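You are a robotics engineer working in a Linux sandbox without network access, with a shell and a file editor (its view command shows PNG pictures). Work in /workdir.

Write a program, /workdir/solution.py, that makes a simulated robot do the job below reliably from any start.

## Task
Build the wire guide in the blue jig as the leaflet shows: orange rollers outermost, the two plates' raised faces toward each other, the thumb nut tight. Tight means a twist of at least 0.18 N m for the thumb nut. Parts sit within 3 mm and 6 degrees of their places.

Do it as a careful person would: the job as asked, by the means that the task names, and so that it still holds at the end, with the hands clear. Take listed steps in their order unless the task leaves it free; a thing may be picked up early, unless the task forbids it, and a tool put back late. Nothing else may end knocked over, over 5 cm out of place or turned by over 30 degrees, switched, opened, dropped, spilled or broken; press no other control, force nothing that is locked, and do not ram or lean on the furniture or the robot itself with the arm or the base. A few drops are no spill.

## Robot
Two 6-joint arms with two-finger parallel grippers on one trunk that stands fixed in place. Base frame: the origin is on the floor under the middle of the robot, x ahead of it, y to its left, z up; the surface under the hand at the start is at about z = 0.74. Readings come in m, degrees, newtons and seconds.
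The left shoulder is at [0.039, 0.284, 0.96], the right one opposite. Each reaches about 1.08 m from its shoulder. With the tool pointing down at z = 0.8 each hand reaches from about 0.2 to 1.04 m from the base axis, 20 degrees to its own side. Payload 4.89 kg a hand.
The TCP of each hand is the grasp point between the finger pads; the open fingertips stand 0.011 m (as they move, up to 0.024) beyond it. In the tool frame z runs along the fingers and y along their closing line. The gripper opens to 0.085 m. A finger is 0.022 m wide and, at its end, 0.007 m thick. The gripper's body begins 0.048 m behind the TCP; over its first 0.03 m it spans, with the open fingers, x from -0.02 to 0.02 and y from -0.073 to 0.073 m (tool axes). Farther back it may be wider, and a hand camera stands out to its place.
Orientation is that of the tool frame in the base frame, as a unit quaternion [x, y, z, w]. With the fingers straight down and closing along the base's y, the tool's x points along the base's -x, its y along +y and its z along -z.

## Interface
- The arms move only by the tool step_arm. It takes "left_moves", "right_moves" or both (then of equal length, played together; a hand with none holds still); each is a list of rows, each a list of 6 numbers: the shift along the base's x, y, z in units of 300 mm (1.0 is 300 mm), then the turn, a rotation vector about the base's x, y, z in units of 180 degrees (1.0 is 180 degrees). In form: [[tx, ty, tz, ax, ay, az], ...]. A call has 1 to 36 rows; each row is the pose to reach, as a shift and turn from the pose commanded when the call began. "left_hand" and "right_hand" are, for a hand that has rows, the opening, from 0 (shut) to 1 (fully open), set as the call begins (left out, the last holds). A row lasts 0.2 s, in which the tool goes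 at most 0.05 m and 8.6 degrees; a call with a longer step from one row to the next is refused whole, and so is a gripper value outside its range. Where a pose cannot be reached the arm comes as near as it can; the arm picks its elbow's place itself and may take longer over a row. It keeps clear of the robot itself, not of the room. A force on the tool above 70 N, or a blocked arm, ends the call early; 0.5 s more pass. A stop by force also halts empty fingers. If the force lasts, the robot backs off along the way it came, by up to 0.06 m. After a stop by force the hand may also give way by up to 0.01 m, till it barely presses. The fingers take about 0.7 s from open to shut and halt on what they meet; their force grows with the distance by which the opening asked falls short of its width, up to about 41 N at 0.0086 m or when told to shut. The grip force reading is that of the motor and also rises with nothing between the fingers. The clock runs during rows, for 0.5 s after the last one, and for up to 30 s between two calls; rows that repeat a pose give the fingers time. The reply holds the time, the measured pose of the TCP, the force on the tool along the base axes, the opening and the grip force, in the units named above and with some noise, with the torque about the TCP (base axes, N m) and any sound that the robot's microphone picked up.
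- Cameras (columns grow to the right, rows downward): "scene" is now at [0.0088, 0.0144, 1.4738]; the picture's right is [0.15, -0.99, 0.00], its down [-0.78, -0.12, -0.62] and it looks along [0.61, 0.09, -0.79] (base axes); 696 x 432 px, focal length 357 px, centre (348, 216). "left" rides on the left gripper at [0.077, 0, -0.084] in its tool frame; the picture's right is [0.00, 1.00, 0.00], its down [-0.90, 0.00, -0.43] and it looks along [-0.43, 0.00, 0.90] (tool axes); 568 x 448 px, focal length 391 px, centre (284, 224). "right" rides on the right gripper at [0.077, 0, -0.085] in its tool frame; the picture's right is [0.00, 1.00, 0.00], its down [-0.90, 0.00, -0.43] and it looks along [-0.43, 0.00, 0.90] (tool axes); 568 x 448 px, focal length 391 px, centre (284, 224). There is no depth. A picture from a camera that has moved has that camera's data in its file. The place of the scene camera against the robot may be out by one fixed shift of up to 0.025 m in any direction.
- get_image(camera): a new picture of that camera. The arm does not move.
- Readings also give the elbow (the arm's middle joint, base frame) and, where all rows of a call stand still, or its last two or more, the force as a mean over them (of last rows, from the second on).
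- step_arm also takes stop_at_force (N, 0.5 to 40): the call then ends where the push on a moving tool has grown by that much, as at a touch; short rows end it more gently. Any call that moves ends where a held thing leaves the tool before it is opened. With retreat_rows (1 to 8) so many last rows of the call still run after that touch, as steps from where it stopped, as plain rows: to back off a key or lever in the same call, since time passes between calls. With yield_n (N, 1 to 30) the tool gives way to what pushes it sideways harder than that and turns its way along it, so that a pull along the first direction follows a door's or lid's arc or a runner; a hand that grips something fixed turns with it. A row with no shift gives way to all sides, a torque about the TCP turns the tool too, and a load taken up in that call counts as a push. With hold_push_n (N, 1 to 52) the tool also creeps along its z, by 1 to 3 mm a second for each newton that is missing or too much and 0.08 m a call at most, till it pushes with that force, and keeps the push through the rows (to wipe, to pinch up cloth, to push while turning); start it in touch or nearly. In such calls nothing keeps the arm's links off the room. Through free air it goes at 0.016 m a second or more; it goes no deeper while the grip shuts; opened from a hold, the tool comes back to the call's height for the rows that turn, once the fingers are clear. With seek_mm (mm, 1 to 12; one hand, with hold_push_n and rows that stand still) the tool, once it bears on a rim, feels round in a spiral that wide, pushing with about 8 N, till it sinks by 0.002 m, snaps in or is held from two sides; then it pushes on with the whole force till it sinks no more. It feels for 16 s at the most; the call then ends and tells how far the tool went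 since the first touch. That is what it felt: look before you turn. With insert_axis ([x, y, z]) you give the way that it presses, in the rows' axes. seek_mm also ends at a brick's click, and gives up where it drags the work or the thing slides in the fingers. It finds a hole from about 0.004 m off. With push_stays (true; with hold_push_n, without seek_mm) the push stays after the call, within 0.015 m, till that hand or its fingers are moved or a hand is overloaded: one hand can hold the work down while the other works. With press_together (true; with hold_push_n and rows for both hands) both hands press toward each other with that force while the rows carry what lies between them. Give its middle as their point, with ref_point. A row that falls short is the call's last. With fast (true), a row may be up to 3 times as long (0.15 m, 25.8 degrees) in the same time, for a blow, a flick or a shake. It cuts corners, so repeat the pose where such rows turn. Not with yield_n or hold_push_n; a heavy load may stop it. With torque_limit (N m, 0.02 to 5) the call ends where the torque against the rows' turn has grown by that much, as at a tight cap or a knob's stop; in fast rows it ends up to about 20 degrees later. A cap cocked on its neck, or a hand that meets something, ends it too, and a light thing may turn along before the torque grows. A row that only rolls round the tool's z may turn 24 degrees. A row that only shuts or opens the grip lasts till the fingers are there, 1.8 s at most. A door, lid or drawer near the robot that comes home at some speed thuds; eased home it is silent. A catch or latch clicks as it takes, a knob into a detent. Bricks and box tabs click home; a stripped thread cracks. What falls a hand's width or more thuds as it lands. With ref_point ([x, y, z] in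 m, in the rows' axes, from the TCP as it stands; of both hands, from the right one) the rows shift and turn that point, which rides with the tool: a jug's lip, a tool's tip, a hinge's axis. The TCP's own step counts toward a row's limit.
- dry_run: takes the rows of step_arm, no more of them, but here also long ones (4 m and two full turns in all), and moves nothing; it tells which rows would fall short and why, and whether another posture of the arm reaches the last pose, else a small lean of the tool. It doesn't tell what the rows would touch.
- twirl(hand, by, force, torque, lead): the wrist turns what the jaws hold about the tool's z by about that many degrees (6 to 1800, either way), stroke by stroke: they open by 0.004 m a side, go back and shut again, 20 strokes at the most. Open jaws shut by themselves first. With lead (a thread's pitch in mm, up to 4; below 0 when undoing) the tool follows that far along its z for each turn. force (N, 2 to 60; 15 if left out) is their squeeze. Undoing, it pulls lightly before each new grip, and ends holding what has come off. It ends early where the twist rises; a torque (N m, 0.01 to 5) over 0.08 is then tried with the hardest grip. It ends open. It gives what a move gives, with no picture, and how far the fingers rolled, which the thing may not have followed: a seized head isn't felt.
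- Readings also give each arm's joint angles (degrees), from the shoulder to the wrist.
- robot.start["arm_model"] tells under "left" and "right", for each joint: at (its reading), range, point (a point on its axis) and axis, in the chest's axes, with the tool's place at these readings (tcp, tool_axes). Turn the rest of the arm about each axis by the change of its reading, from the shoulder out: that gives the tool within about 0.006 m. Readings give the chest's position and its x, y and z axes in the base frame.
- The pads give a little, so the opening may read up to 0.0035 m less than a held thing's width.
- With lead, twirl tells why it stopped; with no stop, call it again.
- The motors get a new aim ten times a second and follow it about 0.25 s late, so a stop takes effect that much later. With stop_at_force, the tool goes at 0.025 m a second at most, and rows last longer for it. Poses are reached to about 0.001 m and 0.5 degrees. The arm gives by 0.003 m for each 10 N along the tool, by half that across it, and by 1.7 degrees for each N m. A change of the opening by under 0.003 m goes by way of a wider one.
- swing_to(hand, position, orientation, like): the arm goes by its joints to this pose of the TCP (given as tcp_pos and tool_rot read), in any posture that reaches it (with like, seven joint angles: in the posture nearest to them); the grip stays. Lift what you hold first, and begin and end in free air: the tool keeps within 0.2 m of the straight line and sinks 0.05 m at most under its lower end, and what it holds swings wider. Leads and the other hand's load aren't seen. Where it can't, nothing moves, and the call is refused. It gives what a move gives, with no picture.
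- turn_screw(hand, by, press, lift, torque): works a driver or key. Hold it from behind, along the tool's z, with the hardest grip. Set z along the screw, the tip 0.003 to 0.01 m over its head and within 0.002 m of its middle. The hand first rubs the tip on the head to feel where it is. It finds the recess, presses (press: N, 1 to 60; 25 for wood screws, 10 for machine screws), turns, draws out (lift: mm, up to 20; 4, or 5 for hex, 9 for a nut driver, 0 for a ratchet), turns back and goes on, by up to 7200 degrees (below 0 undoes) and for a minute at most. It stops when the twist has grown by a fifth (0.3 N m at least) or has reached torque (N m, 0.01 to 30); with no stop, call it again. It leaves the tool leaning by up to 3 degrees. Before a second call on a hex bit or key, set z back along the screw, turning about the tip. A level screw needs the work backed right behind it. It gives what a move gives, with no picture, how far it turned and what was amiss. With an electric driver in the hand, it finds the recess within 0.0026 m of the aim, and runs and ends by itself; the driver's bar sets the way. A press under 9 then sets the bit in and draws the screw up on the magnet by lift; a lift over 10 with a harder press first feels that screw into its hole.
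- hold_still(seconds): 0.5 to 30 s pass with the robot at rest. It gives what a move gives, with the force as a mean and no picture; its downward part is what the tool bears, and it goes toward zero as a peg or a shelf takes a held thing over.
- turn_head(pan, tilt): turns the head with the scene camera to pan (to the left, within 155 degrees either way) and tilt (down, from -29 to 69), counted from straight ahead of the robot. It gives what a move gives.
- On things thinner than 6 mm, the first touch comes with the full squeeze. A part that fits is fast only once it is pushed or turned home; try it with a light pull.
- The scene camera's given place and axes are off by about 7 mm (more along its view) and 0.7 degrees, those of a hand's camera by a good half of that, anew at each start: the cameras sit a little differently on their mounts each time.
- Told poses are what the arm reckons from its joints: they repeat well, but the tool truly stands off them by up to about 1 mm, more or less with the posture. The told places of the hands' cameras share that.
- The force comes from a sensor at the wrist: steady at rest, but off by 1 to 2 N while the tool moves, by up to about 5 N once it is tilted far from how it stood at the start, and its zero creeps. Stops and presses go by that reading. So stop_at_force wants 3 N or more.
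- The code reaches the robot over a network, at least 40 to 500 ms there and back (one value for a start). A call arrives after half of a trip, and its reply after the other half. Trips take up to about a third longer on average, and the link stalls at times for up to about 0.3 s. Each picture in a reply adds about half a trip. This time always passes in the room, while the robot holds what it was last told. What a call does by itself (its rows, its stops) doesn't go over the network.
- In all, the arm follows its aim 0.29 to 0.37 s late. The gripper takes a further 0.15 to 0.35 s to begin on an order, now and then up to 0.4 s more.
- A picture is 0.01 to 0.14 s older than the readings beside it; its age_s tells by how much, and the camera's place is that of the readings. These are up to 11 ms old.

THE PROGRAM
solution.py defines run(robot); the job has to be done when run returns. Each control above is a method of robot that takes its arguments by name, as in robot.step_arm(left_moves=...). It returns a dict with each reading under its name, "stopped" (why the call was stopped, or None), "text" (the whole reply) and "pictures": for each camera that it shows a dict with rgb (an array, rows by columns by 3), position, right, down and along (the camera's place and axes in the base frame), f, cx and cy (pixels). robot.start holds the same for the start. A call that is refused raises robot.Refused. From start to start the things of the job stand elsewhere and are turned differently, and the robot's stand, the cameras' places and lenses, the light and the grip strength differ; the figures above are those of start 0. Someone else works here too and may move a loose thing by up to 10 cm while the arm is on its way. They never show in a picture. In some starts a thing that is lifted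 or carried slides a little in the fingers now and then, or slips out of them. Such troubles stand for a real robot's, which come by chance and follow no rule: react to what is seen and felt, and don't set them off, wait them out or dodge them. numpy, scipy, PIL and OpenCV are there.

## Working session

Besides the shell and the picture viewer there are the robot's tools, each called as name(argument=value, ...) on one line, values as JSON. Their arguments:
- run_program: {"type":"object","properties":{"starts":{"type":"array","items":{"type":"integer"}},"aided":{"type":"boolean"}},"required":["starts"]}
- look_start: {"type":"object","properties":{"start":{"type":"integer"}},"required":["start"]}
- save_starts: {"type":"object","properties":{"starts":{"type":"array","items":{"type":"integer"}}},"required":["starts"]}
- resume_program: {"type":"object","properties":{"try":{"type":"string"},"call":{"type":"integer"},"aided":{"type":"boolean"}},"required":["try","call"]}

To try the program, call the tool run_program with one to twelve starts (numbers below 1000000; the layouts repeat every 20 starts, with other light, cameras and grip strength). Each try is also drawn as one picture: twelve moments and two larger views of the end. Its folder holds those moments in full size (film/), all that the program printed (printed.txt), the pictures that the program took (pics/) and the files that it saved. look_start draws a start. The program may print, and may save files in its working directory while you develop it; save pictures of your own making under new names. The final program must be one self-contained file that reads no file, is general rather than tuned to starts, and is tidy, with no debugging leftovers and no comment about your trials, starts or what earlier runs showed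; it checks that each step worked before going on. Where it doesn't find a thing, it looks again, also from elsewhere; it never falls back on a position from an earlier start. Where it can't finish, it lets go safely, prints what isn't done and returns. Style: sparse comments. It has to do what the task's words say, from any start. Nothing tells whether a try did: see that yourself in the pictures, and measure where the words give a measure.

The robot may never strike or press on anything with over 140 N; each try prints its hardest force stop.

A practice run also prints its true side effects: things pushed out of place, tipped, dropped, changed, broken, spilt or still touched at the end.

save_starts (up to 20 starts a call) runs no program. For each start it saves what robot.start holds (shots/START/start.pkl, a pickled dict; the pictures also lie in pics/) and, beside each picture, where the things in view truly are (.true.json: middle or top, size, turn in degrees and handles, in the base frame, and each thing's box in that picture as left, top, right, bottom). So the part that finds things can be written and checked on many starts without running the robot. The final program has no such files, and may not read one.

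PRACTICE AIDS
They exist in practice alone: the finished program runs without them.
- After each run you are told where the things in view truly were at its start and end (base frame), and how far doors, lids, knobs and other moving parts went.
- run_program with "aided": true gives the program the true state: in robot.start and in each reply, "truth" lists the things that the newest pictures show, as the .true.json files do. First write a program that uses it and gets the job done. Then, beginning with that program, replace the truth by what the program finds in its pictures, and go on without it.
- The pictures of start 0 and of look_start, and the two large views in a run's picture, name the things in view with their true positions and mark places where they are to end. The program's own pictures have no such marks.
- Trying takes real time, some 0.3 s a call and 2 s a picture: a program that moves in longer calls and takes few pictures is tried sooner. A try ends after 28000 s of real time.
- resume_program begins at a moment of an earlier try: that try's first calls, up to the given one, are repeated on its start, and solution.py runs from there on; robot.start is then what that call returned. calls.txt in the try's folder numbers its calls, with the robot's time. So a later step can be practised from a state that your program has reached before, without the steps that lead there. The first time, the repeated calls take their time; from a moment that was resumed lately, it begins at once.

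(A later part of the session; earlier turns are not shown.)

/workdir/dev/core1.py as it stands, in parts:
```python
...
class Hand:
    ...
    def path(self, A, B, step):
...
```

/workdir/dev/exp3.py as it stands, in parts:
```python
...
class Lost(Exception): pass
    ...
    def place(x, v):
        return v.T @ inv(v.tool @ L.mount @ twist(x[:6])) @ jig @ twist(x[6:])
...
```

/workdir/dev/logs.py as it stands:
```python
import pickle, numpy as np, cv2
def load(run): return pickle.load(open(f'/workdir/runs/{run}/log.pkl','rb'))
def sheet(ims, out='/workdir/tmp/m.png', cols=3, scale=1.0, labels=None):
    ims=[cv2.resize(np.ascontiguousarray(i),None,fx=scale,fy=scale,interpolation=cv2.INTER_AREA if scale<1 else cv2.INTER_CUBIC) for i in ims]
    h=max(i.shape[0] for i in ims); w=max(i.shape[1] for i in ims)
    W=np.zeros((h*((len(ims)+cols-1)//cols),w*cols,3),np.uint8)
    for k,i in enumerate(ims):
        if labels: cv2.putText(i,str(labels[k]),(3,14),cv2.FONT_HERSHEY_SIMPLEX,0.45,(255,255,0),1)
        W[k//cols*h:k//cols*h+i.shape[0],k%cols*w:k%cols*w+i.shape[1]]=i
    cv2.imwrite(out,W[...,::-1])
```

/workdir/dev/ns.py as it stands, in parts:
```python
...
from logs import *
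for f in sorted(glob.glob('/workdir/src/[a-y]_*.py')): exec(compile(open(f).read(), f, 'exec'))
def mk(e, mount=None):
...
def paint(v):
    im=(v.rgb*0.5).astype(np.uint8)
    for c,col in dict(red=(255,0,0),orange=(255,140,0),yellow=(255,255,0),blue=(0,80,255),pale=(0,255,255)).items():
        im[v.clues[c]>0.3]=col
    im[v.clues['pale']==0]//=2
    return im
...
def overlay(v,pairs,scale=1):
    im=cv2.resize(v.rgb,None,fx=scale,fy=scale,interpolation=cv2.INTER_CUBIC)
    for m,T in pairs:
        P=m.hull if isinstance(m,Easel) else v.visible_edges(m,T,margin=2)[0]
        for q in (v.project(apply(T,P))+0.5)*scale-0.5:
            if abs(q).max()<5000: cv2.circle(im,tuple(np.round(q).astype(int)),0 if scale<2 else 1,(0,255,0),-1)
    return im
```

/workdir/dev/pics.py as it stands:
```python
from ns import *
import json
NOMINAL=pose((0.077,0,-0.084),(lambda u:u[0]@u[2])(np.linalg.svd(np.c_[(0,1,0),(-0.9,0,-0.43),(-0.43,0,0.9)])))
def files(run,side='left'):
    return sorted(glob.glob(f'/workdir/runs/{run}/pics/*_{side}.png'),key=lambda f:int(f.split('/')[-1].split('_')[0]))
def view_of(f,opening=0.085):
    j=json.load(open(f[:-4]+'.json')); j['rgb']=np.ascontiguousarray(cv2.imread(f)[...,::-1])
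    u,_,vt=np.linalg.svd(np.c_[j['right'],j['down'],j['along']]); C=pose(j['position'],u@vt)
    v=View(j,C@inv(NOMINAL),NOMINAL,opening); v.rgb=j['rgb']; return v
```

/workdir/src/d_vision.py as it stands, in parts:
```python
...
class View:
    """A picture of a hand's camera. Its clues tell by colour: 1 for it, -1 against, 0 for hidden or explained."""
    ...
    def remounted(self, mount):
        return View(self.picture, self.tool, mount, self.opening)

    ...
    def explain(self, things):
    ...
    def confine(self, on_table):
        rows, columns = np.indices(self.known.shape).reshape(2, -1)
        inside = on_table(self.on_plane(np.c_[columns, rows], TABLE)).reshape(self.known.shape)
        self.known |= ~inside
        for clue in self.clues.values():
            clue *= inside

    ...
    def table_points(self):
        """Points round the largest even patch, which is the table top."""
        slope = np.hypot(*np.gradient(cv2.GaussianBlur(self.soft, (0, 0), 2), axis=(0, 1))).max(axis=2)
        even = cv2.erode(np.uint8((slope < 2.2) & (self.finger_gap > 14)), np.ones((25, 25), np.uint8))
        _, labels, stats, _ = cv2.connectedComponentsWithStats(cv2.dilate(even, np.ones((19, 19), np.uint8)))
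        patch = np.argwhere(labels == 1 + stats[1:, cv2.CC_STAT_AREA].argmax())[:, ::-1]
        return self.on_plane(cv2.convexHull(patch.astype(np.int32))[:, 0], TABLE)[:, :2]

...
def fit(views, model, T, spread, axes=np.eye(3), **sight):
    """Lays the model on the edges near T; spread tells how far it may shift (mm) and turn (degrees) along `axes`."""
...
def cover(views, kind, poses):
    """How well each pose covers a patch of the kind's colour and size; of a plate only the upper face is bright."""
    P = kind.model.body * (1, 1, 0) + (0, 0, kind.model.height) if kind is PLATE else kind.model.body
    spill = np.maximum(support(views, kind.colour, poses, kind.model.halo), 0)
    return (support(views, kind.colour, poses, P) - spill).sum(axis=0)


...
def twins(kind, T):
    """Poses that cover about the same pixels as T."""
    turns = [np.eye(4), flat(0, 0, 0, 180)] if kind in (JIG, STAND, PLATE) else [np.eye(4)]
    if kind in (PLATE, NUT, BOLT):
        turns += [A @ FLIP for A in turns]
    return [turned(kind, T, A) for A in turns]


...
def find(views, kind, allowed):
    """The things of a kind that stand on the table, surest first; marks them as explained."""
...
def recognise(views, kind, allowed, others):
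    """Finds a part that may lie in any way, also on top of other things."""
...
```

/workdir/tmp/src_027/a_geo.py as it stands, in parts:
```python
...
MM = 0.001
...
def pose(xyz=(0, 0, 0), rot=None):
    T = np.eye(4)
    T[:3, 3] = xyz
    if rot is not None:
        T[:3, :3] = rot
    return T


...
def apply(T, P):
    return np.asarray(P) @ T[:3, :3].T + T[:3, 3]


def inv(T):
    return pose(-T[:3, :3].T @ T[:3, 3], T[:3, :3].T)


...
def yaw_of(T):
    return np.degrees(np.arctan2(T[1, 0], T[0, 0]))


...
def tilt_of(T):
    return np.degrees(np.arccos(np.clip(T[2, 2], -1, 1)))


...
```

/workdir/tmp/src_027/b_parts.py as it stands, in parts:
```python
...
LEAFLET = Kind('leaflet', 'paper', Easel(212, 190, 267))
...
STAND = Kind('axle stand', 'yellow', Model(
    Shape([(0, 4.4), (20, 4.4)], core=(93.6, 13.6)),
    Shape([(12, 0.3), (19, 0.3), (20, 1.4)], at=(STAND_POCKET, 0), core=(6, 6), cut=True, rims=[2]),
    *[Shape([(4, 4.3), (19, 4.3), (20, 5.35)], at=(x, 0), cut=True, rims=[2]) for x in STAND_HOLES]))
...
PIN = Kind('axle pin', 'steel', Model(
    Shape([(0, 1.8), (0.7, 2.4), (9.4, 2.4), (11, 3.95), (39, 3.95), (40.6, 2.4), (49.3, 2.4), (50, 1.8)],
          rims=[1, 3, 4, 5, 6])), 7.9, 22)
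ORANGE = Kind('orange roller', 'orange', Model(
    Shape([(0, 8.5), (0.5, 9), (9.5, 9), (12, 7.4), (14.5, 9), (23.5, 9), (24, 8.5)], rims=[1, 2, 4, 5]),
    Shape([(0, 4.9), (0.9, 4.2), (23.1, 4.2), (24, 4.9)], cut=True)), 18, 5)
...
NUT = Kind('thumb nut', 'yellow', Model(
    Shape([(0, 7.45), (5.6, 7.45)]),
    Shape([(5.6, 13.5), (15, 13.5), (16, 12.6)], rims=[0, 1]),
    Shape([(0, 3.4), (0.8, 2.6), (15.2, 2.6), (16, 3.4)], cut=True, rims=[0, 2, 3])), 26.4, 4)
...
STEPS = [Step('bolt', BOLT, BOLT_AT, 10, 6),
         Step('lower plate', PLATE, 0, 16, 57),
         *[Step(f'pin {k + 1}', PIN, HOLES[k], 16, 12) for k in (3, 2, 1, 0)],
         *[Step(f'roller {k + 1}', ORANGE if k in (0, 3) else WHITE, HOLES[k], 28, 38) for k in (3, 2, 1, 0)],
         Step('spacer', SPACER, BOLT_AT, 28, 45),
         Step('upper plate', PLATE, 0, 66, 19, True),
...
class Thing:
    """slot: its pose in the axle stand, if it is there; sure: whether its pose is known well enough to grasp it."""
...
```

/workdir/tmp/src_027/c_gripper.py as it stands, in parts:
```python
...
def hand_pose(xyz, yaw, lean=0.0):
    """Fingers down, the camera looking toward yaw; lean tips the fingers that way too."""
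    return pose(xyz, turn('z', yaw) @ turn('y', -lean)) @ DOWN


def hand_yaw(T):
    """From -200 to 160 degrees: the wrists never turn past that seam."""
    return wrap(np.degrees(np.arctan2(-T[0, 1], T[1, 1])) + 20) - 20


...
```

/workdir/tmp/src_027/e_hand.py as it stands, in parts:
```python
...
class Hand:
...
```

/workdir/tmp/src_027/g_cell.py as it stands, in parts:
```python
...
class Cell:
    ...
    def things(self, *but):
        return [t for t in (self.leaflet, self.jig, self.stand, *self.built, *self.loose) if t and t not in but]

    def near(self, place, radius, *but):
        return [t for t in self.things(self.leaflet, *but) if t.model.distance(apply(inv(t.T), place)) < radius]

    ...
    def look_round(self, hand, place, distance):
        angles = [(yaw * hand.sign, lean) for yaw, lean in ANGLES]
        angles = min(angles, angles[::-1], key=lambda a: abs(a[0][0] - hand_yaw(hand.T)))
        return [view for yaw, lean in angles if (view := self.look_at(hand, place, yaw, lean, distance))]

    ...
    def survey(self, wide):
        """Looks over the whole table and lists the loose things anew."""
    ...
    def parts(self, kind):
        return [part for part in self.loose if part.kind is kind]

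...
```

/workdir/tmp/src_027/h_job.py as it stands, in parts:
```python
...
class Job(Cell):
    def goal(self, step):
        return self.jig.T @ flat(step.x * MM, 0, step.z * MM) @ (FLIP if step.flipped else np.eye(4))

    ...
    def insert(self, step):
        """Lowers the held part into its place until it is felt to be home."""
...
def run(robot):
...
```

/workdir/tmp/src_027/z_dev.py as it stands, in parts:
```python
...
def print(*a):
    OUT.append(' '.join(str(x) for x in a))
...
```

```bash
cd /workdir && cat > tmp/r2002.py <<'E'
import sys; sys.path.insert(0,'/workdir/dev')
from pics import *
fs=files('027_start2002')
views=[view_of(f) for f in fs[96:102]]
table=ConvexHull(np.vstack([v.table_points() for v in views])).equations
on_table=lambda place,margin=0.015:(place[..., :2] @ table[:, :2].T + table[:, 2]).max(axis=-1) < -margin
st=find(views,STAND,on_table)
for s in st: print(s.centre, yaw_of(s.T), s.sure)
view=view_of(fs[102]); ims=[]
for T in twins(STAND,st[0].T):
    f=fit([view],STAND.model,T,[4,4,0,0,0,1.5]); print(f.share,f.merit,f.T[:3,3],yaw_of(f.T))
    ims.append(overlay(view,[(STAND.model,f.T)]))
close=[view_of(f) for f in fs[103:107]]
ims+= [overlay(close[k],[(STAND.model,f.T)]) for k in (1,3)]
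cv2.imwrite('tmp/m.png',np.vstack([np.hstack(ims[:2]),np.hstack(ims[2:])])[...,::-1])
E
python3 tmp/r2002.py
```

```text
[ 0.76499928 -0.10310562  0.75      ] -96.12711630891546 False
0.706855791962175 102.64770657379148 [ 0.77029788 -0.10349771  0.74      ] -96.13216355689684
0.6643026004728132 94.82352987272942 [ 0.77029642 -0.10332857  0.74      ] 83.86107346455238
```

View /workdir/tmp/m.png

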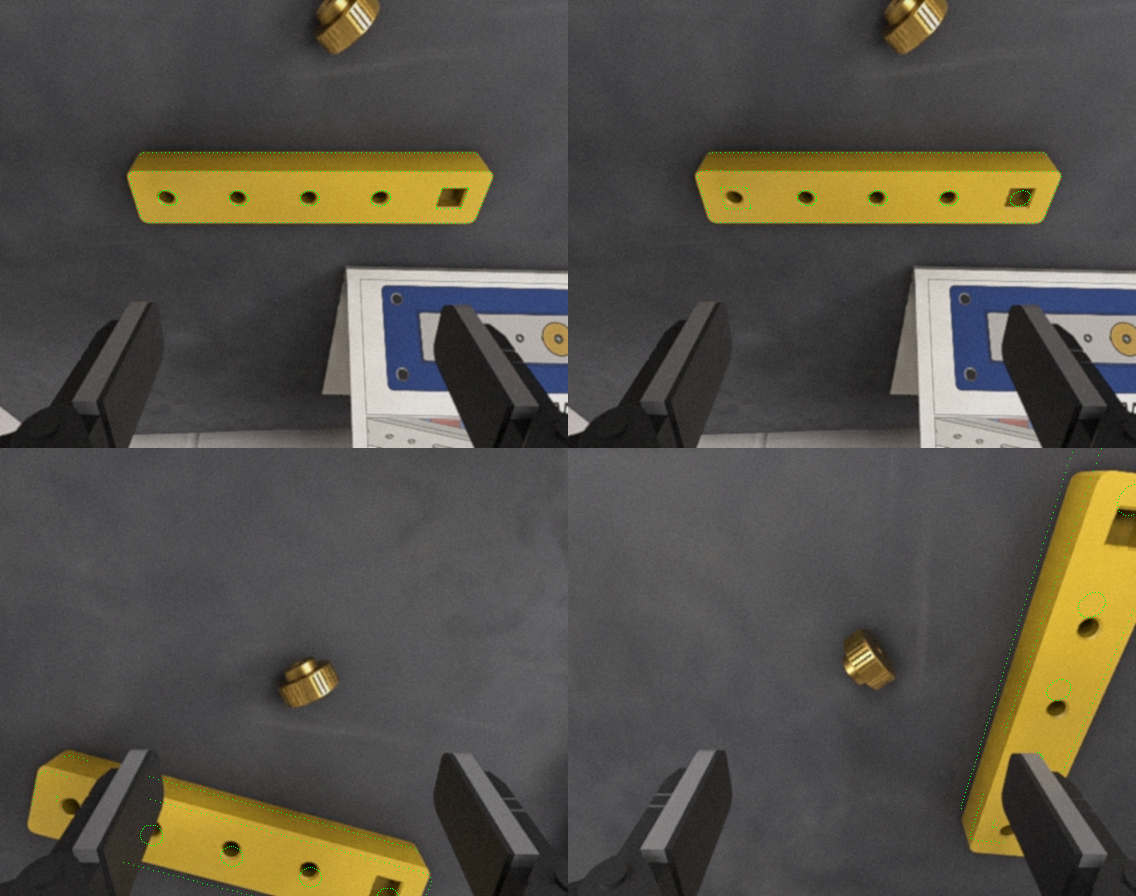

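```bash
cd /workdir && cat > dev/replay.py <<'E'
from pics import *
import types
class Replay(Job):
    """Feeds recorded pictures to the seeing code, in order."""
    def __init__(self, run):
        self.fs, self.i = files(run), 0
        self.table = self.leaflet = self.jig = self.stand = None
        self.loose, self.built, self.bad_grasps = [], [], []
        self.left = types.SimpleNamespace(mount=NOMINAL, calibrated=False, side='left', sign=1, T=hand_pose((0.6,0.1,1),0), way=[])
        self.seen = []
    def nxt(self):
        v = view_of(self.fs[self.i]); rgb = v.rgb; v = v.remounted(self.left.mount); v.rgb = rgb
        self.i += 1; self.seen.append(v); return v
    def overlook(self, stations): return [self.nxt() for _ in stations]
    def look_at(self, *a): return self.nxt()
    def show(self):
        for t in self.things(): print('   ', t.kind.name, np.round(t.centre, 4), round(yaw_of(t.T), 1), round(tilt_of(t.T)), t.sure)
E
cat > tmp/r2002.py <<'E'
import sys; sys.path.insert(0,'/workdir/dev')
from replay import *
r=Replay('027_start2002'); print(r.fs[:3]); r.i=1 if r.fs[0].split('/')[-1].startswith('000') else 0
r.survey(False); r.show()
r.built=[Thing(s.kind,r.goal(s)) for s in STEPS[:-1]]
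r.i=96; views=r.survey(False); print(); r.show()
ims=[paint(v) if False else overlay(v,[(STAND.model,r.stand.T),(LEAFLET.model,r.leaflet.T)]) for v in r.seen[-4:]]
cv2.imwrite('tmp/m.png',np.vstack([np.hstack(ims[:2]),np.hstack(ims[2:])])[...,::-1])
E
python3 tmp/r2002.py
```

```text
['/workdir/runs/027_start2002/pics/000_left.png', '/workdir/runs/027_start2002/pics/006_left.png', '/workdir/runs/027_start2002/pics/009_left.png']
    leaflet [0.9669 0.1104 0.8735] -97.4 0 True
    jig [0.7105 0.1787 0.7513] -90.1 0 False
    axle stand [ 0.7665 -0.1098  0.75  ] -95.7 0 True
    bolt [ 0.7744 -0.0302  0.7832] -95.7 0 True
    axle pin [ 0.7704 -0.07    0.769 ] -95.7 0 True
    axle pin [ 0.7665 -0.1098  0.769 ] -95.7 0 True
    axle pin [ 0.7626 -0.1496  0.769 ] -95.7 0 True
    axle pin [ 0.7586 -0.1894  0.769 ] -95.7 0 True
    rail plate [0.7751 0.4384 0.746 ] -109.5 180 False
    rail plate [0.5556 0.3044 0.746 ] 97.9 0 False
    orange roller [ 0.8557 -0.146   0.752 ] 0.0 0 True
    orange roller [0.6474 0.051  0.752 ] 90.0 0 True
    spacer [0.697  0.0174 0.753 ] 0.0 0 True
    thumb nut [ 0.6644 -0.1063  0.748 ] 0.0 0 True
    white roller [ 0.5147 -0.0257  0.752 ] 135.0 0 True
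    white roller [0.6045 0.1806 0.752 ] 45.0 0 True

    leaflet [0.9669 0.1104 0.8735] -97.4 0 True
    jig [0.7105 0.1787 0.7513] -90.1 0 False
    axle stand [ 0.7665 -0.1097  0.75  ] -95.7 0 True
    bolt [0.7106 0.2191 0.7813] -90.1 0 True
    rail plate [0.7105 0.1787 0.762 ] -90.1 0 True
    axle pin [0.7104 0.1237 0.781 ] -90.1 0 True
    axle pin [0.7105 0.1447 0.781 ] -90.1 0 True
    axle pin [0.7105 0.1667 0.781 ] -90.1 0 True
    axle pin [0.7105 0.1867 0.781 ] -90.1 0 True
    orange roller [0.7104 0.1237 0.78  ] -90.1 0 True
    white roller [0.7105 0.1447 0.78  ] -90.1 0 True
    white roller [0.7105 0.1667 0.78  ] -90.1 0 True
    orange roller [0.7105 0.1867 0.78  ] -90.1 0 True
    spacer [0.7106 0.2191 0.781 ] -90.1 0 True
    rail plate [0.7105 0.1787 0.8   ] -90.1 180 True
    thumb nut [ 0.682  -0.0885  0.748 ] 0.0 0 False
```

View /workdir/tmp/m.png

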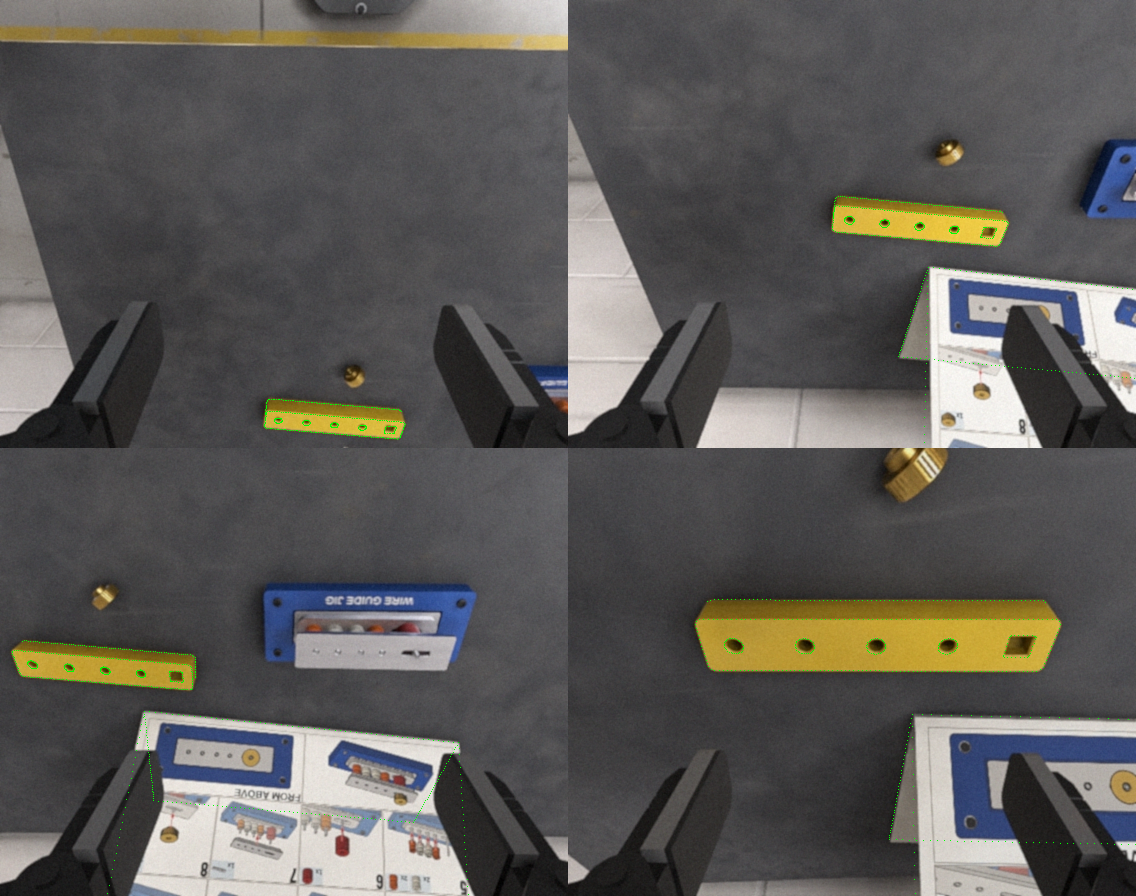

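```bash
cd /workdir && sed -i "s#sorted(glob.glob('/workdir/src/\[a-y\]_\*.py'))#sorted(glob.glob(os.environ.get('SRC','/workdir/src')+'/[a-y]_*.py'))#" dev/ns.py && head -3 dev/ns.py && cat > tmp/r2002.py <<'E'
import sys; sys.path.insert(0,'/workdir/dev')
from replay import *
r=Replay('027_start2002'); r.i=1
r.survey(False)
r.built=[Thing(s.kind,r.goal(s)) for s in STEPS[:-1]]
r.i=96; views=r.survey(False); print(); r.built=r.built; 
for t in [r.stand]+r.loose: print(t.kind.name,t.centre,yaw_of(t.T),t.sure)
nut=r.parts(NUT)[0]; r.loose.remove(nut); place=nut.centre
views=r.look_round(r.left,place,0.085)
for v in views: v.explain(r.things()); v.confine(r.on_table)
allowed=lambda p: r.on_table(p) and np.linalg.norm(p - place) < 0.14
part=recognise(views,NUT,allowed,r.near(place,0.08)); print(part.centre,tilt_of(part.T),part.sure)
ims=[]
for v in views:
    im=overlay(v,[(NUT.model,part.T),(STAND.model,r.stand.T)]); im[v.clues['yellow']>0.3,2]=255; ims.append(im)
cv2.imwrite('tmp/m.png',np.vstack([np.hstack(ims[:2]),np.hstack(ims[2:])])[...,::-1])
E
python3 tmp/r2002.py; SRC=/workdir/tmp/src_027 python3 tmp/r2002.py
```

```text
import sys, glob, os, time; sys.path.insert(0,'/workdir/dev')
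from logs import *
for f in sorted(glob.glob(os.environ.get('SRC','/workdir/src')+'/[a-y]_*.py')): exec(compile(open(f).read(), f, 'exec'))

axle stand [ 0.76645582 -0.10967558  0.75      ] -95.66098269447167 True
thumb nut [ 0.68203062 -0.0885242   0.748     ] 0.0 False
[ 0.67727227 -0.08910764  0.75347033] 89.972584050681 True

axle stand [ 0.76645475 -0.1096862   0.75      ] -95.65710334442743 True
thumb nut [ 0.68208418 -0.08861748  0.748     ] 0.0 False
[ 0.67728833 -0.08910941  0.75346431] 89.97159036579805 True
```

View /workdir/tmp/m.png

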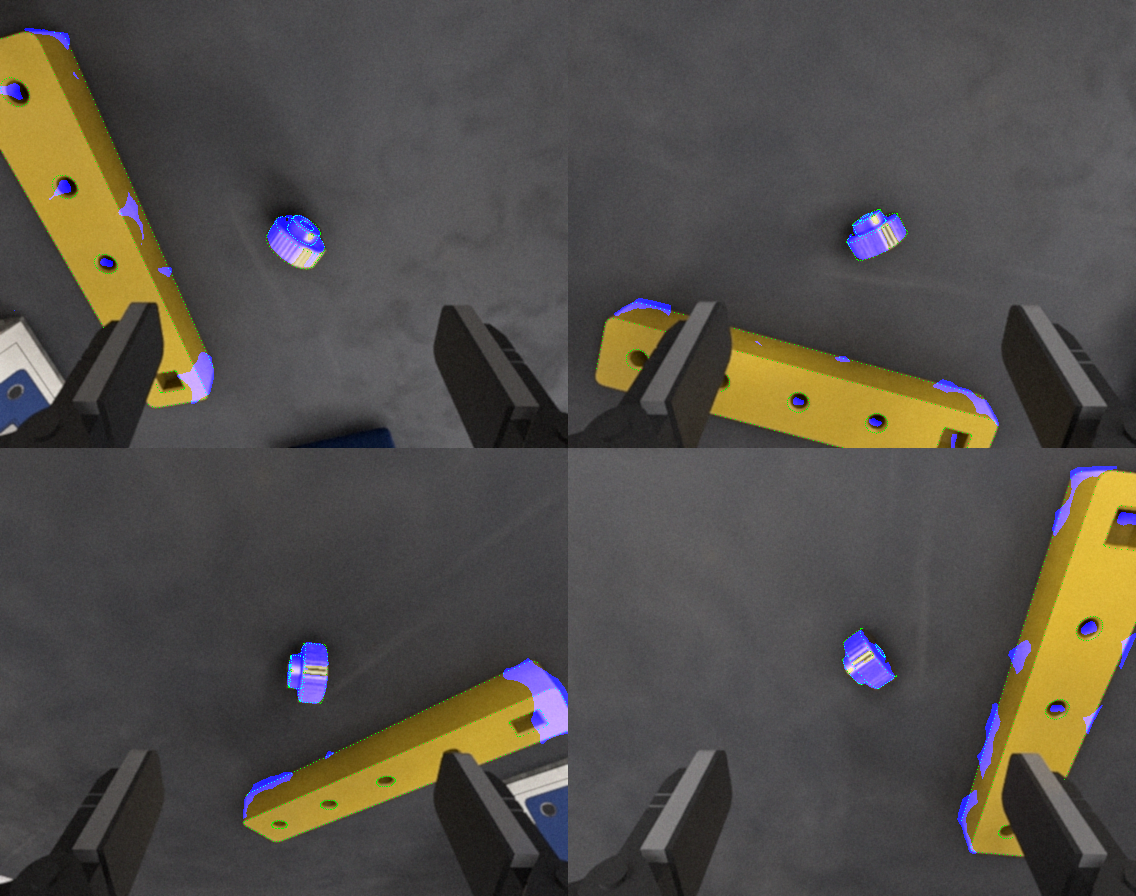

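save_starts(starts=[2002,2008,2017])

```text
shots/2002: start.pkl, pics/000_scene.true.json, pics/000_right.true.json, pics/000_left.true.json
shots/2008: start.pkl, pics/000_scene.true.json, pics/000_right.true.json, pics/000_left.true.json
shots/2017: start.pkl, pics/000_scene.true.json, pics/000_right.true.json, pics/000_left.true.json
```

```bash
cd /workdir && cat > dev/replay.py <<'E'
from pics import *
import types, pickle
class Replay(Job):
    """Feeds recorded pictures to the seeing code, in order."""
    def __init__(self, run):
        self.fs, self.i = files(run), 1
        self.table = self.leaflet = self.jig = self.stand = None
        self.loose, self.built, self.bad_grasps = [], [], []
        p = f'/workdir/shots/{run.split("start")[-1]}/start.pkl'
        self.told = Hand(types.SimpleNamespace(start=pickle.load(open(p, 'rb'))), 'left').mount if os.path.exists(p) else NOMINAL
        self.left = types.SimpleNamespace(mount=self.told, calibrated=False, side='left', sign=1, T=hand_pose((0.6,0.1,1),0), way=[])
        self.seen, self.filter = [], lambda rgb: rgb
    def nxt(self, opening=0.085):
        f = self.fs[self.i]; j = json.load(open(f[:-4] + '.json')); j['rgb'] = self.filter(np.ascontiguousarray(cv2.imread(f)[..., ::-1]))
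        u, _, vt = np.linalg.svd(np.c_[j['right'], j['down'], j['along']]); C = pose(j['position'], u @ vt)
        v = View(j, C @ inv(self.told), self.left.mount, opening); v.rgb = j['rgb']
        self.i += 1; self.seen.append(v); return v
    def overlook(self, stations): return [self.nxt() for _ in stations]
    def look_at(self, *a): return self.nxt()
    def show(self):
        for t in self.things(): print('   ', t.kind.name, np.round(t.centre, 4), round(yaw_of(t.T), 1), round(tilt_of(t.T)), t.sure)
E
cat > tmp/r2002.py <<'E'
import sys; sys.path.insert(0,'/workdir/dev')
from replay import *
r=Replay('027_start2002'); r.i=1
r.survey(False); print(r.stand.centre)
r.built=[Thing(s.kind,r.goal(s)) for s in STEPS[:-1]]
r.i=96; views=r.survey(False); print()
for t in [r.stand]+r.loose: print(t.kind.name,t.centre,yaw_of(t.T),t.sure)
for i in (11,102):
    r.i=i; v=r.nxt(); print(i, 'aimed at', apply(v.tool,(0,0,0.13)), hand_yaw(v.tool))
v=r.seen[-1]
for dx in (0,4,6,8,10,12,16):
    f=fit([v],STAND.model,r.stand.T@pose((dx*MM,0,0)),[4,4,0,0,0,1.5]); print(dx,round(f.share,2),round(f.merit),np.round((inv(r.stand.T)@f.T)[:3,3]/MM,1))
E
SRC=/workdir/tmp/src_027 python3 tmp/r2002.py
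```

```text
[ 0.76649255 -0.10978293  0.75      ]

axle stand [ 0.76644965 -0.10970069  0.75      ] -95.63352576902402 True
thumb nut [ 0.68206269 -0.08846942  0.748     ] 0.0 False
11 aimed at [ 0.7666153  -0.11755732  0.74967936] -6.202951674626945
102 aimed at [ 0.7665583  -0.11763389  0.74947184] -6.088196836056568
0 0.8 142 [-0.  0.  0.]
4 0.8 142 [-0.  0.  0.]
6 0.8 142 [-0.  0.  0.]
8 0.79 141 [-0.  0.  0.]
10 0.57 88 [ 9.4 -0.1  0. ]
12 0.57 87 [ 9.4 -0.1  0. ]
16 0.56 86 [ 9.4 -0.1  0. ]
```

```bash
cd /workdir && cat runs/0{1[5-9],2*}_start*/printed.txt | grep -E "^(Looking|Stopped)" | sed -E 's/[0-9]+(\.[0-9]+)?/N/g' | cut -c1-110 | sort | uniq -c | sort -rn | head -40; cat src/z_dev.py | head -130
```

```text
      7 Stopped: enough. Not done: roller N, roller N, roller N, roller N, spacer, upper plate, thumb nut, tightening.
      5 Stopped: one bolt is missing. Not done: bolt, lower plate, pin N, pin N, pin N, pin N, roller N, roller N, rol
      5 Looking again: one rail plate is missing.
      4 Stopped: enough. Not done: pin N, pin N, pin N, roller N, roller N, roller N, roller N, spacer, upper plate, t
      4 Stopped: enough. Not done: pin N, pin N, pin N, pin N, roller N, roller N, roller N, roller N, spacer, upper p
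      3 Looking again: the thumb nut slipped out.
      3 Looking again: the orange roller slipped out.
      2 Stopped: one axle pin is missing. Not done: pin N, roller N, roller N, roller N, roller N, spacer, upper plate
      2 Looking again: the spacer slipped out.
      1 Stopped: the fingers met something on the way to the spacer. Not done: spacer, upper plate, thumb nut, tighten
      1 Stopped: one rail plate is missing. Not done: lower plate, pin N, pin N, pin N, pin N, roller N, roller N, rol
      1 Stopped: one axle pin is missing. Not done: pin N, pin N, pin N, roller N, roller N, roller N, roller N, space
      1 Stopped: neither hand can get at the rail plate. Not done: lower plate, pin N, pin N, pin N, pin N, roller N, 
      1 Stopped: neither hand can get at the axle pin. Not done: pin N, roller N, roller N, roller N, roller N, spacer
      1 Looking again: the white roller slipped out.
      1 Looking again: the pin N is not seen in its place.
      1 Looking again: the fingers missed the thumb nut.
      1 Looking again: the fingers met something on the way to the white roller.
      1 Looking again: the bolt slipped out.
      1 Looking again: something has been put beside the orange roller.


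# ================================================================ dev harness
import pickle, time, traceback, sys
LOG, OUT = [], []
_print = print
def print(*a):
    OUT.append(' '.join(str(x) for x in a))
_run = run
def _names(ts): return [(t.kind.name, t.T.copy(), t.sure) for t in ts]
def _caller():
    f = sys._getframe(2); n = []
    while f:
        if f.f_code.co_name in ('survey', 'find_stand', 'calibrate', 'examine', 'pick', 'check_hold', 'in_place', 'put', 'tighten', 'set_down'): n.append(f.f_code.co_name)
        f = f.f_back
    return n[0] if n else '?'
def run(robot):
    S = dict(job=None, truth=[], t0=time.time())
    if 'arm_model' not in robot.start or not {'left', 'right'} <= set(robot.start.get('pictures') or ()):
        st = dict(robot.start); st['pictures'] = {s: robot.get_image(camera=s)['pictures'][s] for s in ('left', 'right')}
        st.setdefault('arm_model', {'left': {'point': [[0.06, 0.42, 0]]}, 'right': {'point': [[0.06, -0.42, 0]]}})
        robot.start = st
    init = Job.__init__
    def job_init(self, r):
        init(self, r); S['job'] = self
    Job.__init__ = job_init
    def look(self):
        r = robot.get_image(camera=self.side); pic = r['pictures'][self.side]; j = S['job']
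        S['truth'] = r.get('truth') or []
        small = dict(pic); small['rgb'] = cv2.imencode('.png', np.ascontiguousarray(pic['rgb']))[1]
        LOG.append(dict(tag=_caller(), pic=small, tool=self.T, mount=self.mount, opening=self.opening, side=self.side, truth=S['truth'], step=len(j.built),
                        things=_names(j.things()), held=(self.part.kind.name, self.held) if self.part else None))
        return View(pic, self.T, self.mount, self.opening)
    Hand.look = look
    TRUE = {'bolt': 'square head bolt'}
    def err(t):
        c = [u for u in S['truth'] if u['name'] == TRUE.get(t.kind.name, t.kind.name)]
        if not c: return f'{t.kind.name} {t.centre.round(3)} tilt {tilt_of(t.T):.0f}'
        u = min(c, key=lambda u: np.linalg.norm(t.centre - u['centre']))
        return f"{t.kind.name} {t.centre.round(3)} tilt {tilt_of(t.T):.0f}/{u['tilt']} err {((t.centre - u['centre']) * 1000).round(1)}"
    def wrap_method(cls, name, after=None, before=None):
        f = getattr(cls, name)
        def g(self, *a, **k):
            if before: before(self, *a, **k)
            r = f(self, *a, **k)
            if after: after(self, r, *a, **k)
            return r
        setattr(cls, name, g)
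    wrap_method(Cell, 'calibrate', lambda j, r, h, t: print(f'  cal {h.side} #{len(LOG)}', r[0][:3, 3].round(4), round(yaw_of(r[0]), 2), len(r[1])))
    wrap_method(Cell, 'survey', lambda j, r, k: print(f'  survey #{len(LOG)}', k, [f"{t.kind.name}{'' if t.sure else '? ' + str(t.centre.round(3))}" if t.slot is None else round(t.slot[0, 3] / MM) for t in j.loose]))
    wrap_method(Cell, 'examine', lambda j, r, k, p: print(f'  examine #{len(LOG)}', k.name, p.round(3), r and err(r)))
    wrap_method(Cell, 'check_place', lambda j, r, v, t: print(f'  place #{len(LOG)}', r, err(t)))
    wrap_method(Job, 'pick', lambda j, r, h, t, g, o: print(f'  pick {h.side} {r} yaw {hand_yaw(g.T):.0f} lean {np.degrees(np.arcsin(-g.T[2, 0])):.0f} slack {(o - g.width) * 1000:.0f} width {h.opening * 1000:.1f}'))
    def hold_before(j, h): S['held'] = h.held
    wrap_method(Job, 'check_hold', lambda j, r, h: print(f'  hold #{len(LOG)}', 'same' if h.held is S['held'] else 'SLID ' + str(((h.held - S['held'])[:3, 3] * 1000).round(1)), err(h.part)), hold_before)
    wrap_method(Job, 'insert', lambda j, r, s: print(f'  insert {s.name}: short {(j.left.part.T[2, 3] - j.goal(s)[2, 3]) * 1000:.1f} side {((j.left.part.T[:2, 3] - j.goal(s)[:2, 3]) * 1000).round(1)} t={S["t"]:.0f} real={time.time() - S["t0"]:.0f}'))
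    wrap_method(Job, 'in_place', lambda j, r, s, *a: print(f'  in_place #{len(LOG)} {s.name} {r}'))
    wrap_method(Job, 'set_down', lambda j, r, h: print(f'  set down {h.side} at {h.T[:3, 3].round(3)} yaw {hand_yaw(h.T):.0f} lean {np.degrees(np.arcsin(-h.T[2, 0])):.0f}'))
    wrap_method(Job, 'slide', lambda j, r, t: print(f'  slide to {t.centre.round(3)}'), lambda j, t: print(f'  slide {t.kind.name} from {t.centre.round(3)}'))
    def read_before(h, reply):
        S['t'] = reply.get('t', 0)
        extra = [l for l in reply['text'].split('\n') if not l.startswith(('t:', 'left', 'right', 'chest', 'head', 'stopped', 'truth'))]
        stop = reply['stopped']
        if reply is not robot.start and (extra or (stop and 'changed by as much' not in stop)): print('    >', stop, str(extra)[:300])
    wrap_method(Hand, 'read', None, read_before)
    def reaches(self, T):
        above = raised(T, 0.06)
        poses = along([self.T, *self.upright(self.T), *self.upright(above), above], 0.3, 25) + [T]
        text = robot.dry_run(**self.rows(poses))['text']
        if 'every row is in reach' not in text and S.get('dry') != len(LOG):
            S['dry'] = len(LOG); print('    dry', self.side, len(poses), self.T[:3, 3].round(2), round(hand_yaw(self.T)), T[:3, 3].round(2), round(hand_yaw(T)), repr(text[:420]))
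        return 'every row is in reach' in text
    Hand.reaches = reaches
    if DROPS:
        rng = np.random.default_rng(int(abs(robot.start['pictures']['left']['rgb'].astype(int).sum())) + SEED); done = set()
        def drop(j, step):
            h = j.left
            if step.name in done or not any(step.name.startswith(d) for d in DROPS): return
            done.add(step.name)
            if rng.random() > DROP_CHANCE: return
            goal = raised(j.seat(step) @ inv(h.held), (step.entry + 22) * MM)
            f = rng.uniform(*DROP_AT); mid = between(h.T, goal, 0.002)
            T = mid[min(len(mid) - 1, int(f * len(mid)))]; T = raised(T, max(h.T[2, 3], goal[2, 3]) - T[2, 3] + rng.uniform(0, 0.02))
            T = T @ pose(rot=turn('y', rng.uniform(*DROP_TILT) * (0.3 if step.kind is PLATE else 1)))
            while gaps([T], h.points(0.085), j.things(h.part))[0] < 0.01: T = raised(T, 0.005)
            if not h.reaches(T): return
            j.travel(h, T); print('  DROP', step.name, round(f, 2), h.part.centre.round(3), round(tilt_of(h.part.T)))
            w = h.way; h.part = None
            d = (goal[:3, 3] - h.T[:3, 3]) * (1, 1, 0); d *= min(1, 0.1 / np.linalg.norm(d)) * (rng.random() < 0.7)
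            h.play([pose(d * s + (0, 0, 0.02 * s)) @ h.T for s in (0.1, 0.35, 0.7, 1)], h.width + 0.02); h.grip(0); h.way = w
            raise Trouble('dropped on purpose')
        wrap_method(Job, 'insert', None, drop)
    if not TWIRL:
        Job.tighten = lambda j: None
    if FLIPS:
        flipped = set()
        def flip_first(j, step):
            if step.kind is PLATE and step.name not in flipped:
                flipped.add(step.name); j.make_sure(PLATE)
                plate = [p for p in j.parts(PLATE) if (p.T[2, 2] < 0) == step.flipped][0]
                choice = j.choose_grasp(j.left, plate, standing_grasps(plate, [PASSING_LEAN]))
                if choice and j.pick(j.left, plate, *choice):
                    print('  FLIP on purpose'); j.turn_over(plate)
        wrap_method(Job, 'fetch', None, flip_first)
    wrap_method(Hand, 'take', lambda h, r, t, G, w: h.side == 'right' and print(f'  take right {r} {h.opening * 1000:.1f} of {w * 1000:.1f} at {h.T[:3, 3].round(3)}'))
    if BUILT:
        def prebuilt(j, r, v): j.built[:] = [Thing(s.kind, j.goal(s)) for s in STEPS[:BUILT]]
        wrap_method(Cell, 'find_jig', prebuilt)
    if LAST:
        def enough(j, step):
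            if len(j.built) >= LAST: raise Failure('enough')
        wrap_method(Job, 'fetch', None, enough)
    _build = Job.build
    def build(j):
        try: _build(j)
        except Failure: raise
        except Exception:
            print(traceback.format_exc()); _print('CRASH'); raise
    Job.build = build
    try:
        _run(robot)
    except Exception:
        print(traceback.format_exc())
    pickle.dump(LOG, open('log.pkl', 'wb'))
    open('out.txt', 'w').write('\n'.join(OUT) + '\n')
    _print(OUT[-1][-400:])
```

```bash
cd /workdir && python3 - <<'E'
import sys; sys.path.insert(0,'dev')
from pics import *
fs=files('027_start2008')
for i in range(11,len(fs)):
    j=json.load(open(fs[i][:-4]+'.json')); print(i,fs[i].split('/')[-1][:3],np.round(j['position'],2),end=' | ' if i%3 else '\n')
E
```

```text
11 036 [ 0.65 -0.    0.94] | 12 040 [0.7  0.08 0.95]
13 049 [0.63 0.27 0.92] | 14 052 [0.63 0.27 0.9 ] | 15 057 [0.63 0.27 0.94]
16 061 [0.7  0.35 0.96] | 17 064 [0.67 0.53 0.92] | 18 068 [0.58 0.54 0.89]
19 071 [0.64 0.45 0.93] | 20 075 [0.64 0.39 0.92] | 21 079 [0.53 0.16 0.92]
22 083 [0.53 0.23 0.93] | 23 086 [0.47 0.31 0.89] | 24 090 [0.56 0.31 0.92]
25 094 [0.49 0.26 0.88] | 26 103 [0.71 0.15 0.95] | 27 109 [0.71 0.15 0.91]
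28 113 [0.72 0.09 0.93] | 29 121 [0.71 0.25 0.92] | 30 127 [0.71 0.25 0.93]
31 130 [0.63 0.19 0.96] | 32 134 [0.72 0.05 0.94] | 33 142 [0.71 0.27 0.92]
34 148 [0.71 0.27 0.93] | 35 151 [0.63 0.21 0.96] | 36 154 [0.72 0.01 0.93]
37 162 [0.71 0.3  0.92] | 38 168 [0.71 0.3  0.93] | 39 170 [0.51 0.38 1.12]
40 172 [0.27 0.38 1.13] | 41 175 [0.27 0.1  1.13] | 42 177 [ 0.27 -0.18  1.13]
43 179 [ 0.51 -0.18  1.12] | 44 181 [0.51 0.1  1.12] | 45 184 [ 0.64 -0.    0.94]
46 188 [0.7  0.29 0.96] | 47 191 [0.63 0.23 0.96] | 48 194 [ 0.72 -0.03  0.93]
49 202 [0.71 0.32 0.92] | 50 208 [0.71 0.31 0.93] | 51 211 [0.63 0.25 0.96]
52 214 [0.7  0.   0.92] | 53 217 [0.7  0.07 0.94] | 54 221 [0.64 0.16 0.9 ]
55 224 [0.73 0.15 0.92] | 56 227 [0.72 0.08 0.92] | 57 230 [0.63 0.09 0.9 ]
58 233 [0.69 0.   0.94] | 59 237 [ 0.69 -0.06  0.92] | 60 240 [0.67 0.13 0.89]
61 242 [0.51 0.38 1.12] | 62 244 [0.27 0.38 1.13] | 63 247 [0.27 0.1  1.13]
64 249 [ 0.27 -0.18  1.13] | 65 251 [ 0.51 -0.18  1.12] | 66 253 [0.51 0.1  1.12]
67 256 [ 0.65 -0.    0.94] | 68 260 [0.7  0.   0.92] | 69 263 [0.7  0.07 0.94]
70 266 [0.64 0.16 0.9 ] | 71 269 [0.73 0.15 0.92] | 72 272 [0.68 0.12 0.92]
73 275 [0.59 0.12 0.9 ] | 74 279 [0.65 0.04 0.94] | 75 282 [ 0.65 -0.03  0.92]
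76 285 [0.67 0.13 0.89] | 77 293 [0.71 0.25 0.94] | 78 298 [0.71 0.25 0.93]
79 301 [0.83 0.12 0.89] | 80 309 [0.71 0.27 0.94] | 81 314 [0.71 0.27 0.93]
82 318 [ 0.7  -0.1   0.88] | 83 330 [ 0.61 -0.04  0.89] | 84 338 [0.71 0.3  0.94]
85 343 [0.71 0.3  0.93] | 86 346 [0.62 0.09 0.89] | 87 354 [0.71 0.32 0.94]
88 359 [0.71 0.32 0.93] | 89 362 [ 0.8  -0.    0.88] | 90 375 [ 0.61 -0.01  0.89]
91 382 [0.71 0.35 0.95] | 92 388 [0.71 0.35 0.93] | 93 391 [0.67 0.54 0.92]
94 394 [0.58 0.54 0.89] | 95 397 [0.64 0.45 0.93] | 96 400 [0.64 0.39 0.92]
97 404 [0.65 0.53 0.88] | 98 411 [0.71 0.31 0.94] | 99 416 [0.71 0.31 0.95]
100 419 [0.74 0.32 0.88] | 101 427 [0.71 0.35 0.95] | 102 432 [0.71 0.35 0.97]
103 438 [0.78 0.31 0.92] | 104 441 [0.78 0.31 0.92] | 105 443 [0.68 0.34 0.92]
```

```bash
cd /workdir && cat > tmp/r2008.py <<'E'
import sys; sys.path.insert(0,'/workdir/dev')
from replay import *
r=Replay('027_start2008'); r.i=1
r.survey(False); r.show()
r.built=[Thing(s.kind,r.goal(s)) for s in STEPS[:4]]
step=STEPS[4]; ims=[]
for i,op in ((38,0.0155),(46,0.085),(47,0.085)):
    r.i=i; v=r.nxt(op); f=fit([v],PIN.model,r.goal(step),[0.7,0.7,0.5,1.5,1.5,0.3],others=r.built); print(i,f.share,f.merit)
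    ims.append(overlay(v,[(PIN.model,f.T)]))
for i in (52,56,60):
    r.i=i; ims.append(r.nxt().rgb)
cv2.imwrite('tmp/m.png',np.vstack([np.hstack(ims[:3]),np.hstack(ims[3:])])[...,::-1])
E
python3 tmp/r2008.py
```

```text
    leaflet [0.9562 0.3129 0.8735] -91.8 0 True
    jig [0.7099 0.2308 0.7513] -89.4 0 True
    axle stand [0.7757 0.0013 0.75  ] -89.3 0 True
    bolt [0.7748 0.0813 0.7832] -89.3 0 True
    axle pin [0.7753 0.0413 0.769 ] -89.3 0 True
    axle pin [0.7757 0.0013 0.769 ] -89.3 0 True
    axle pin [ 0.7762 -0.0387  0.769 ] -89.3 0 True
    axle pin [ 0.7767 -0.0787  0.769 ] -89.3 0 True
    rail plate [0.6652 0.4598 0.746 ] -74.2 180 False
    rail plate [0.5568 0.2325 0.746 ] 158.0 0 False
    orange roller [0.7167 0.0112 0.752 ] 45.0 0 False
    orange roller [0.7264 0.0796 0.752 ] 0.0 0 False
    spacer [ 0.8624 -0.0616  0.753 ] 90.0 0 True
    thumb nut [0.7967 0.2686 0.748 ] 0.0 0 True
    white roller [0.8512 0.0511 0.752 ] 0.0 0 True
    white roller [ 0.7653 -0.159   0.752 ] 135.0 0 True
38 0.3893805309734513 4.663641966655013
46 0.4818181818181818 8.71588234116962
47 0.7830188679245284 31.620110950761195
```

View /workdir/tmp/m.png

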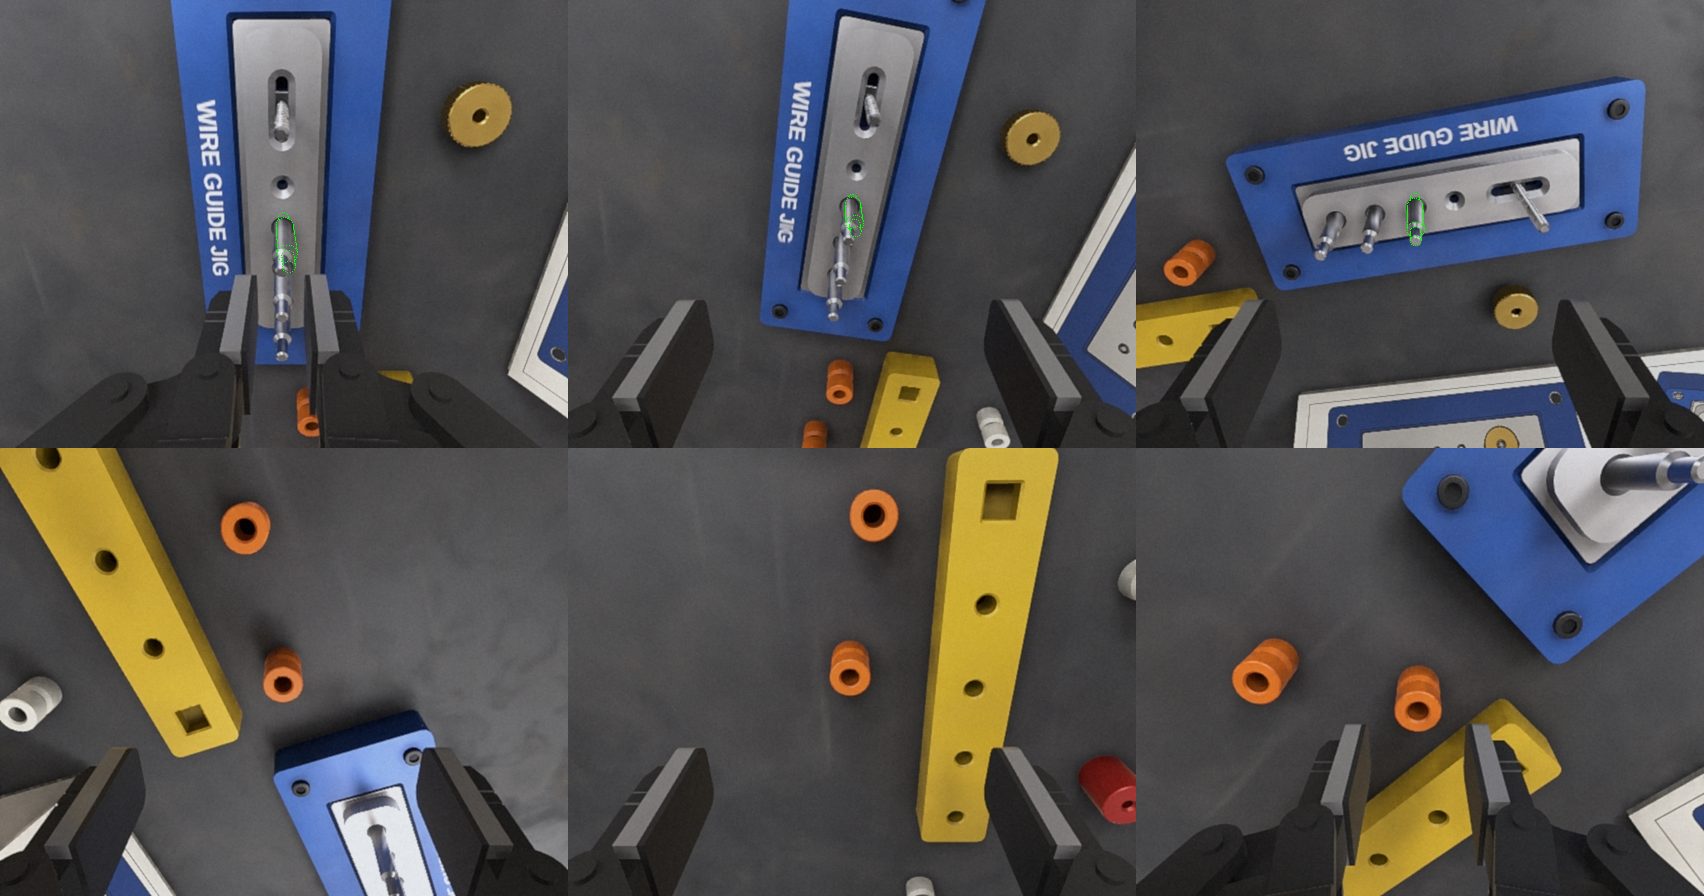

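```bash
cd /workdir && cat > tmp/r2008.py <<'E'
import sys; sys.path.insert(0,'/workdir/dev')
from replay import *
r=Replay('027_start2008'); r.i=1
r.survey(False)
r.built=[Thing(s.kind,r.goal(s)) for s in STEPS[:4]]
r.i=39; r.survey(False); r.built=[Thing(s.kind,r.goal(s)) for s in STEPS[:6]]; r.loose=[t for t in r.loose if t.kind is not PIN]
r.show(); r.i=52; ims=[]
for part in r.parts(ORANGE):
    r.loose.remove(part); place=part.centre
    views=r.look_round(r.left,place,0.085)
    for v in views: v.explain(r.things()); v.confine(r.on_table)
    ims+=[paint(v) for v in views[:3]]
    allowed=lambda p: r.on_table(p) and np.linalg.norm(p - place) < 0.14
    p=recognise(views,ORANGE,allowed,r.near(place,0.08)); print(place,p.centre,tilt_of(p.T),p.sure,cover(views,ORANGE,np.array([p.T])),fit(views,ORANGE.model,p.T,[1,1,0,0,0,0]).share)
    r.loose.append(p)
cv2.imwrite('tmp/m.png',np.vstack([np.hstack(ims[:3]),np.hstack(ims[3:])])[...,::-1])
E
SRC=/workdir/tmp/src_027 python3 tmp/r2008.py
```

```text
    leaflet [0.9565 0.3133 0.8735] -91.8 0 True
    jig [0.7099 0.2308 0.7513] -89.4 0 True
    axle stand [0.7757 0.0014 0.75  ] -89.2 0 True
    bolt [0.7095 0.2712 0.7813] -89.4 0 True
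    rail plate [0.7099 0.2308 0.7621] -89.4 0 True
    axle pin [0.7104 0.1758 0.7811] -89.4 0 True
    axle pin [0.7102 0.1968 0.7811] -89.4 0 True
    axle pin [0.71   0.2188 0.7811] -89.4 0 True
    axle pin [0.7098 0.2388 0.7811] -89.4 0 True
    rail plate [0.6654 0.4597 0.746 ] -74.1 180 False
    orange roller [0.7259 0.0789 0.752 ] 0.0 0 False
    orange roller [0.717  0.0114 0.752 ] 135.0 0 False
    spacer [ 0.8628 -0.0615  0.753 ] 90.0 0 True
    thumb nut [0.7966 0.2686 0.748 ] 0.0 0 True
    white roller [ 0.7653 -0.1591  0.752 ] 45.0 0 True
    white roller [0.8507 0.0513 0.752 ] 0.0 0 True
[0.72591795 0.07891194 0.752     ] [0.72691426 0.0768469  0.752     ] 179.99999879258172 True [3.8590145] 0.7840314136125655
[0.71699228 0.01141264 0.752     ] [0.71760005 0.00944289 0.752     ] 8.537736462515939e-07 True [3.8589709] 0.7819843342036553
```

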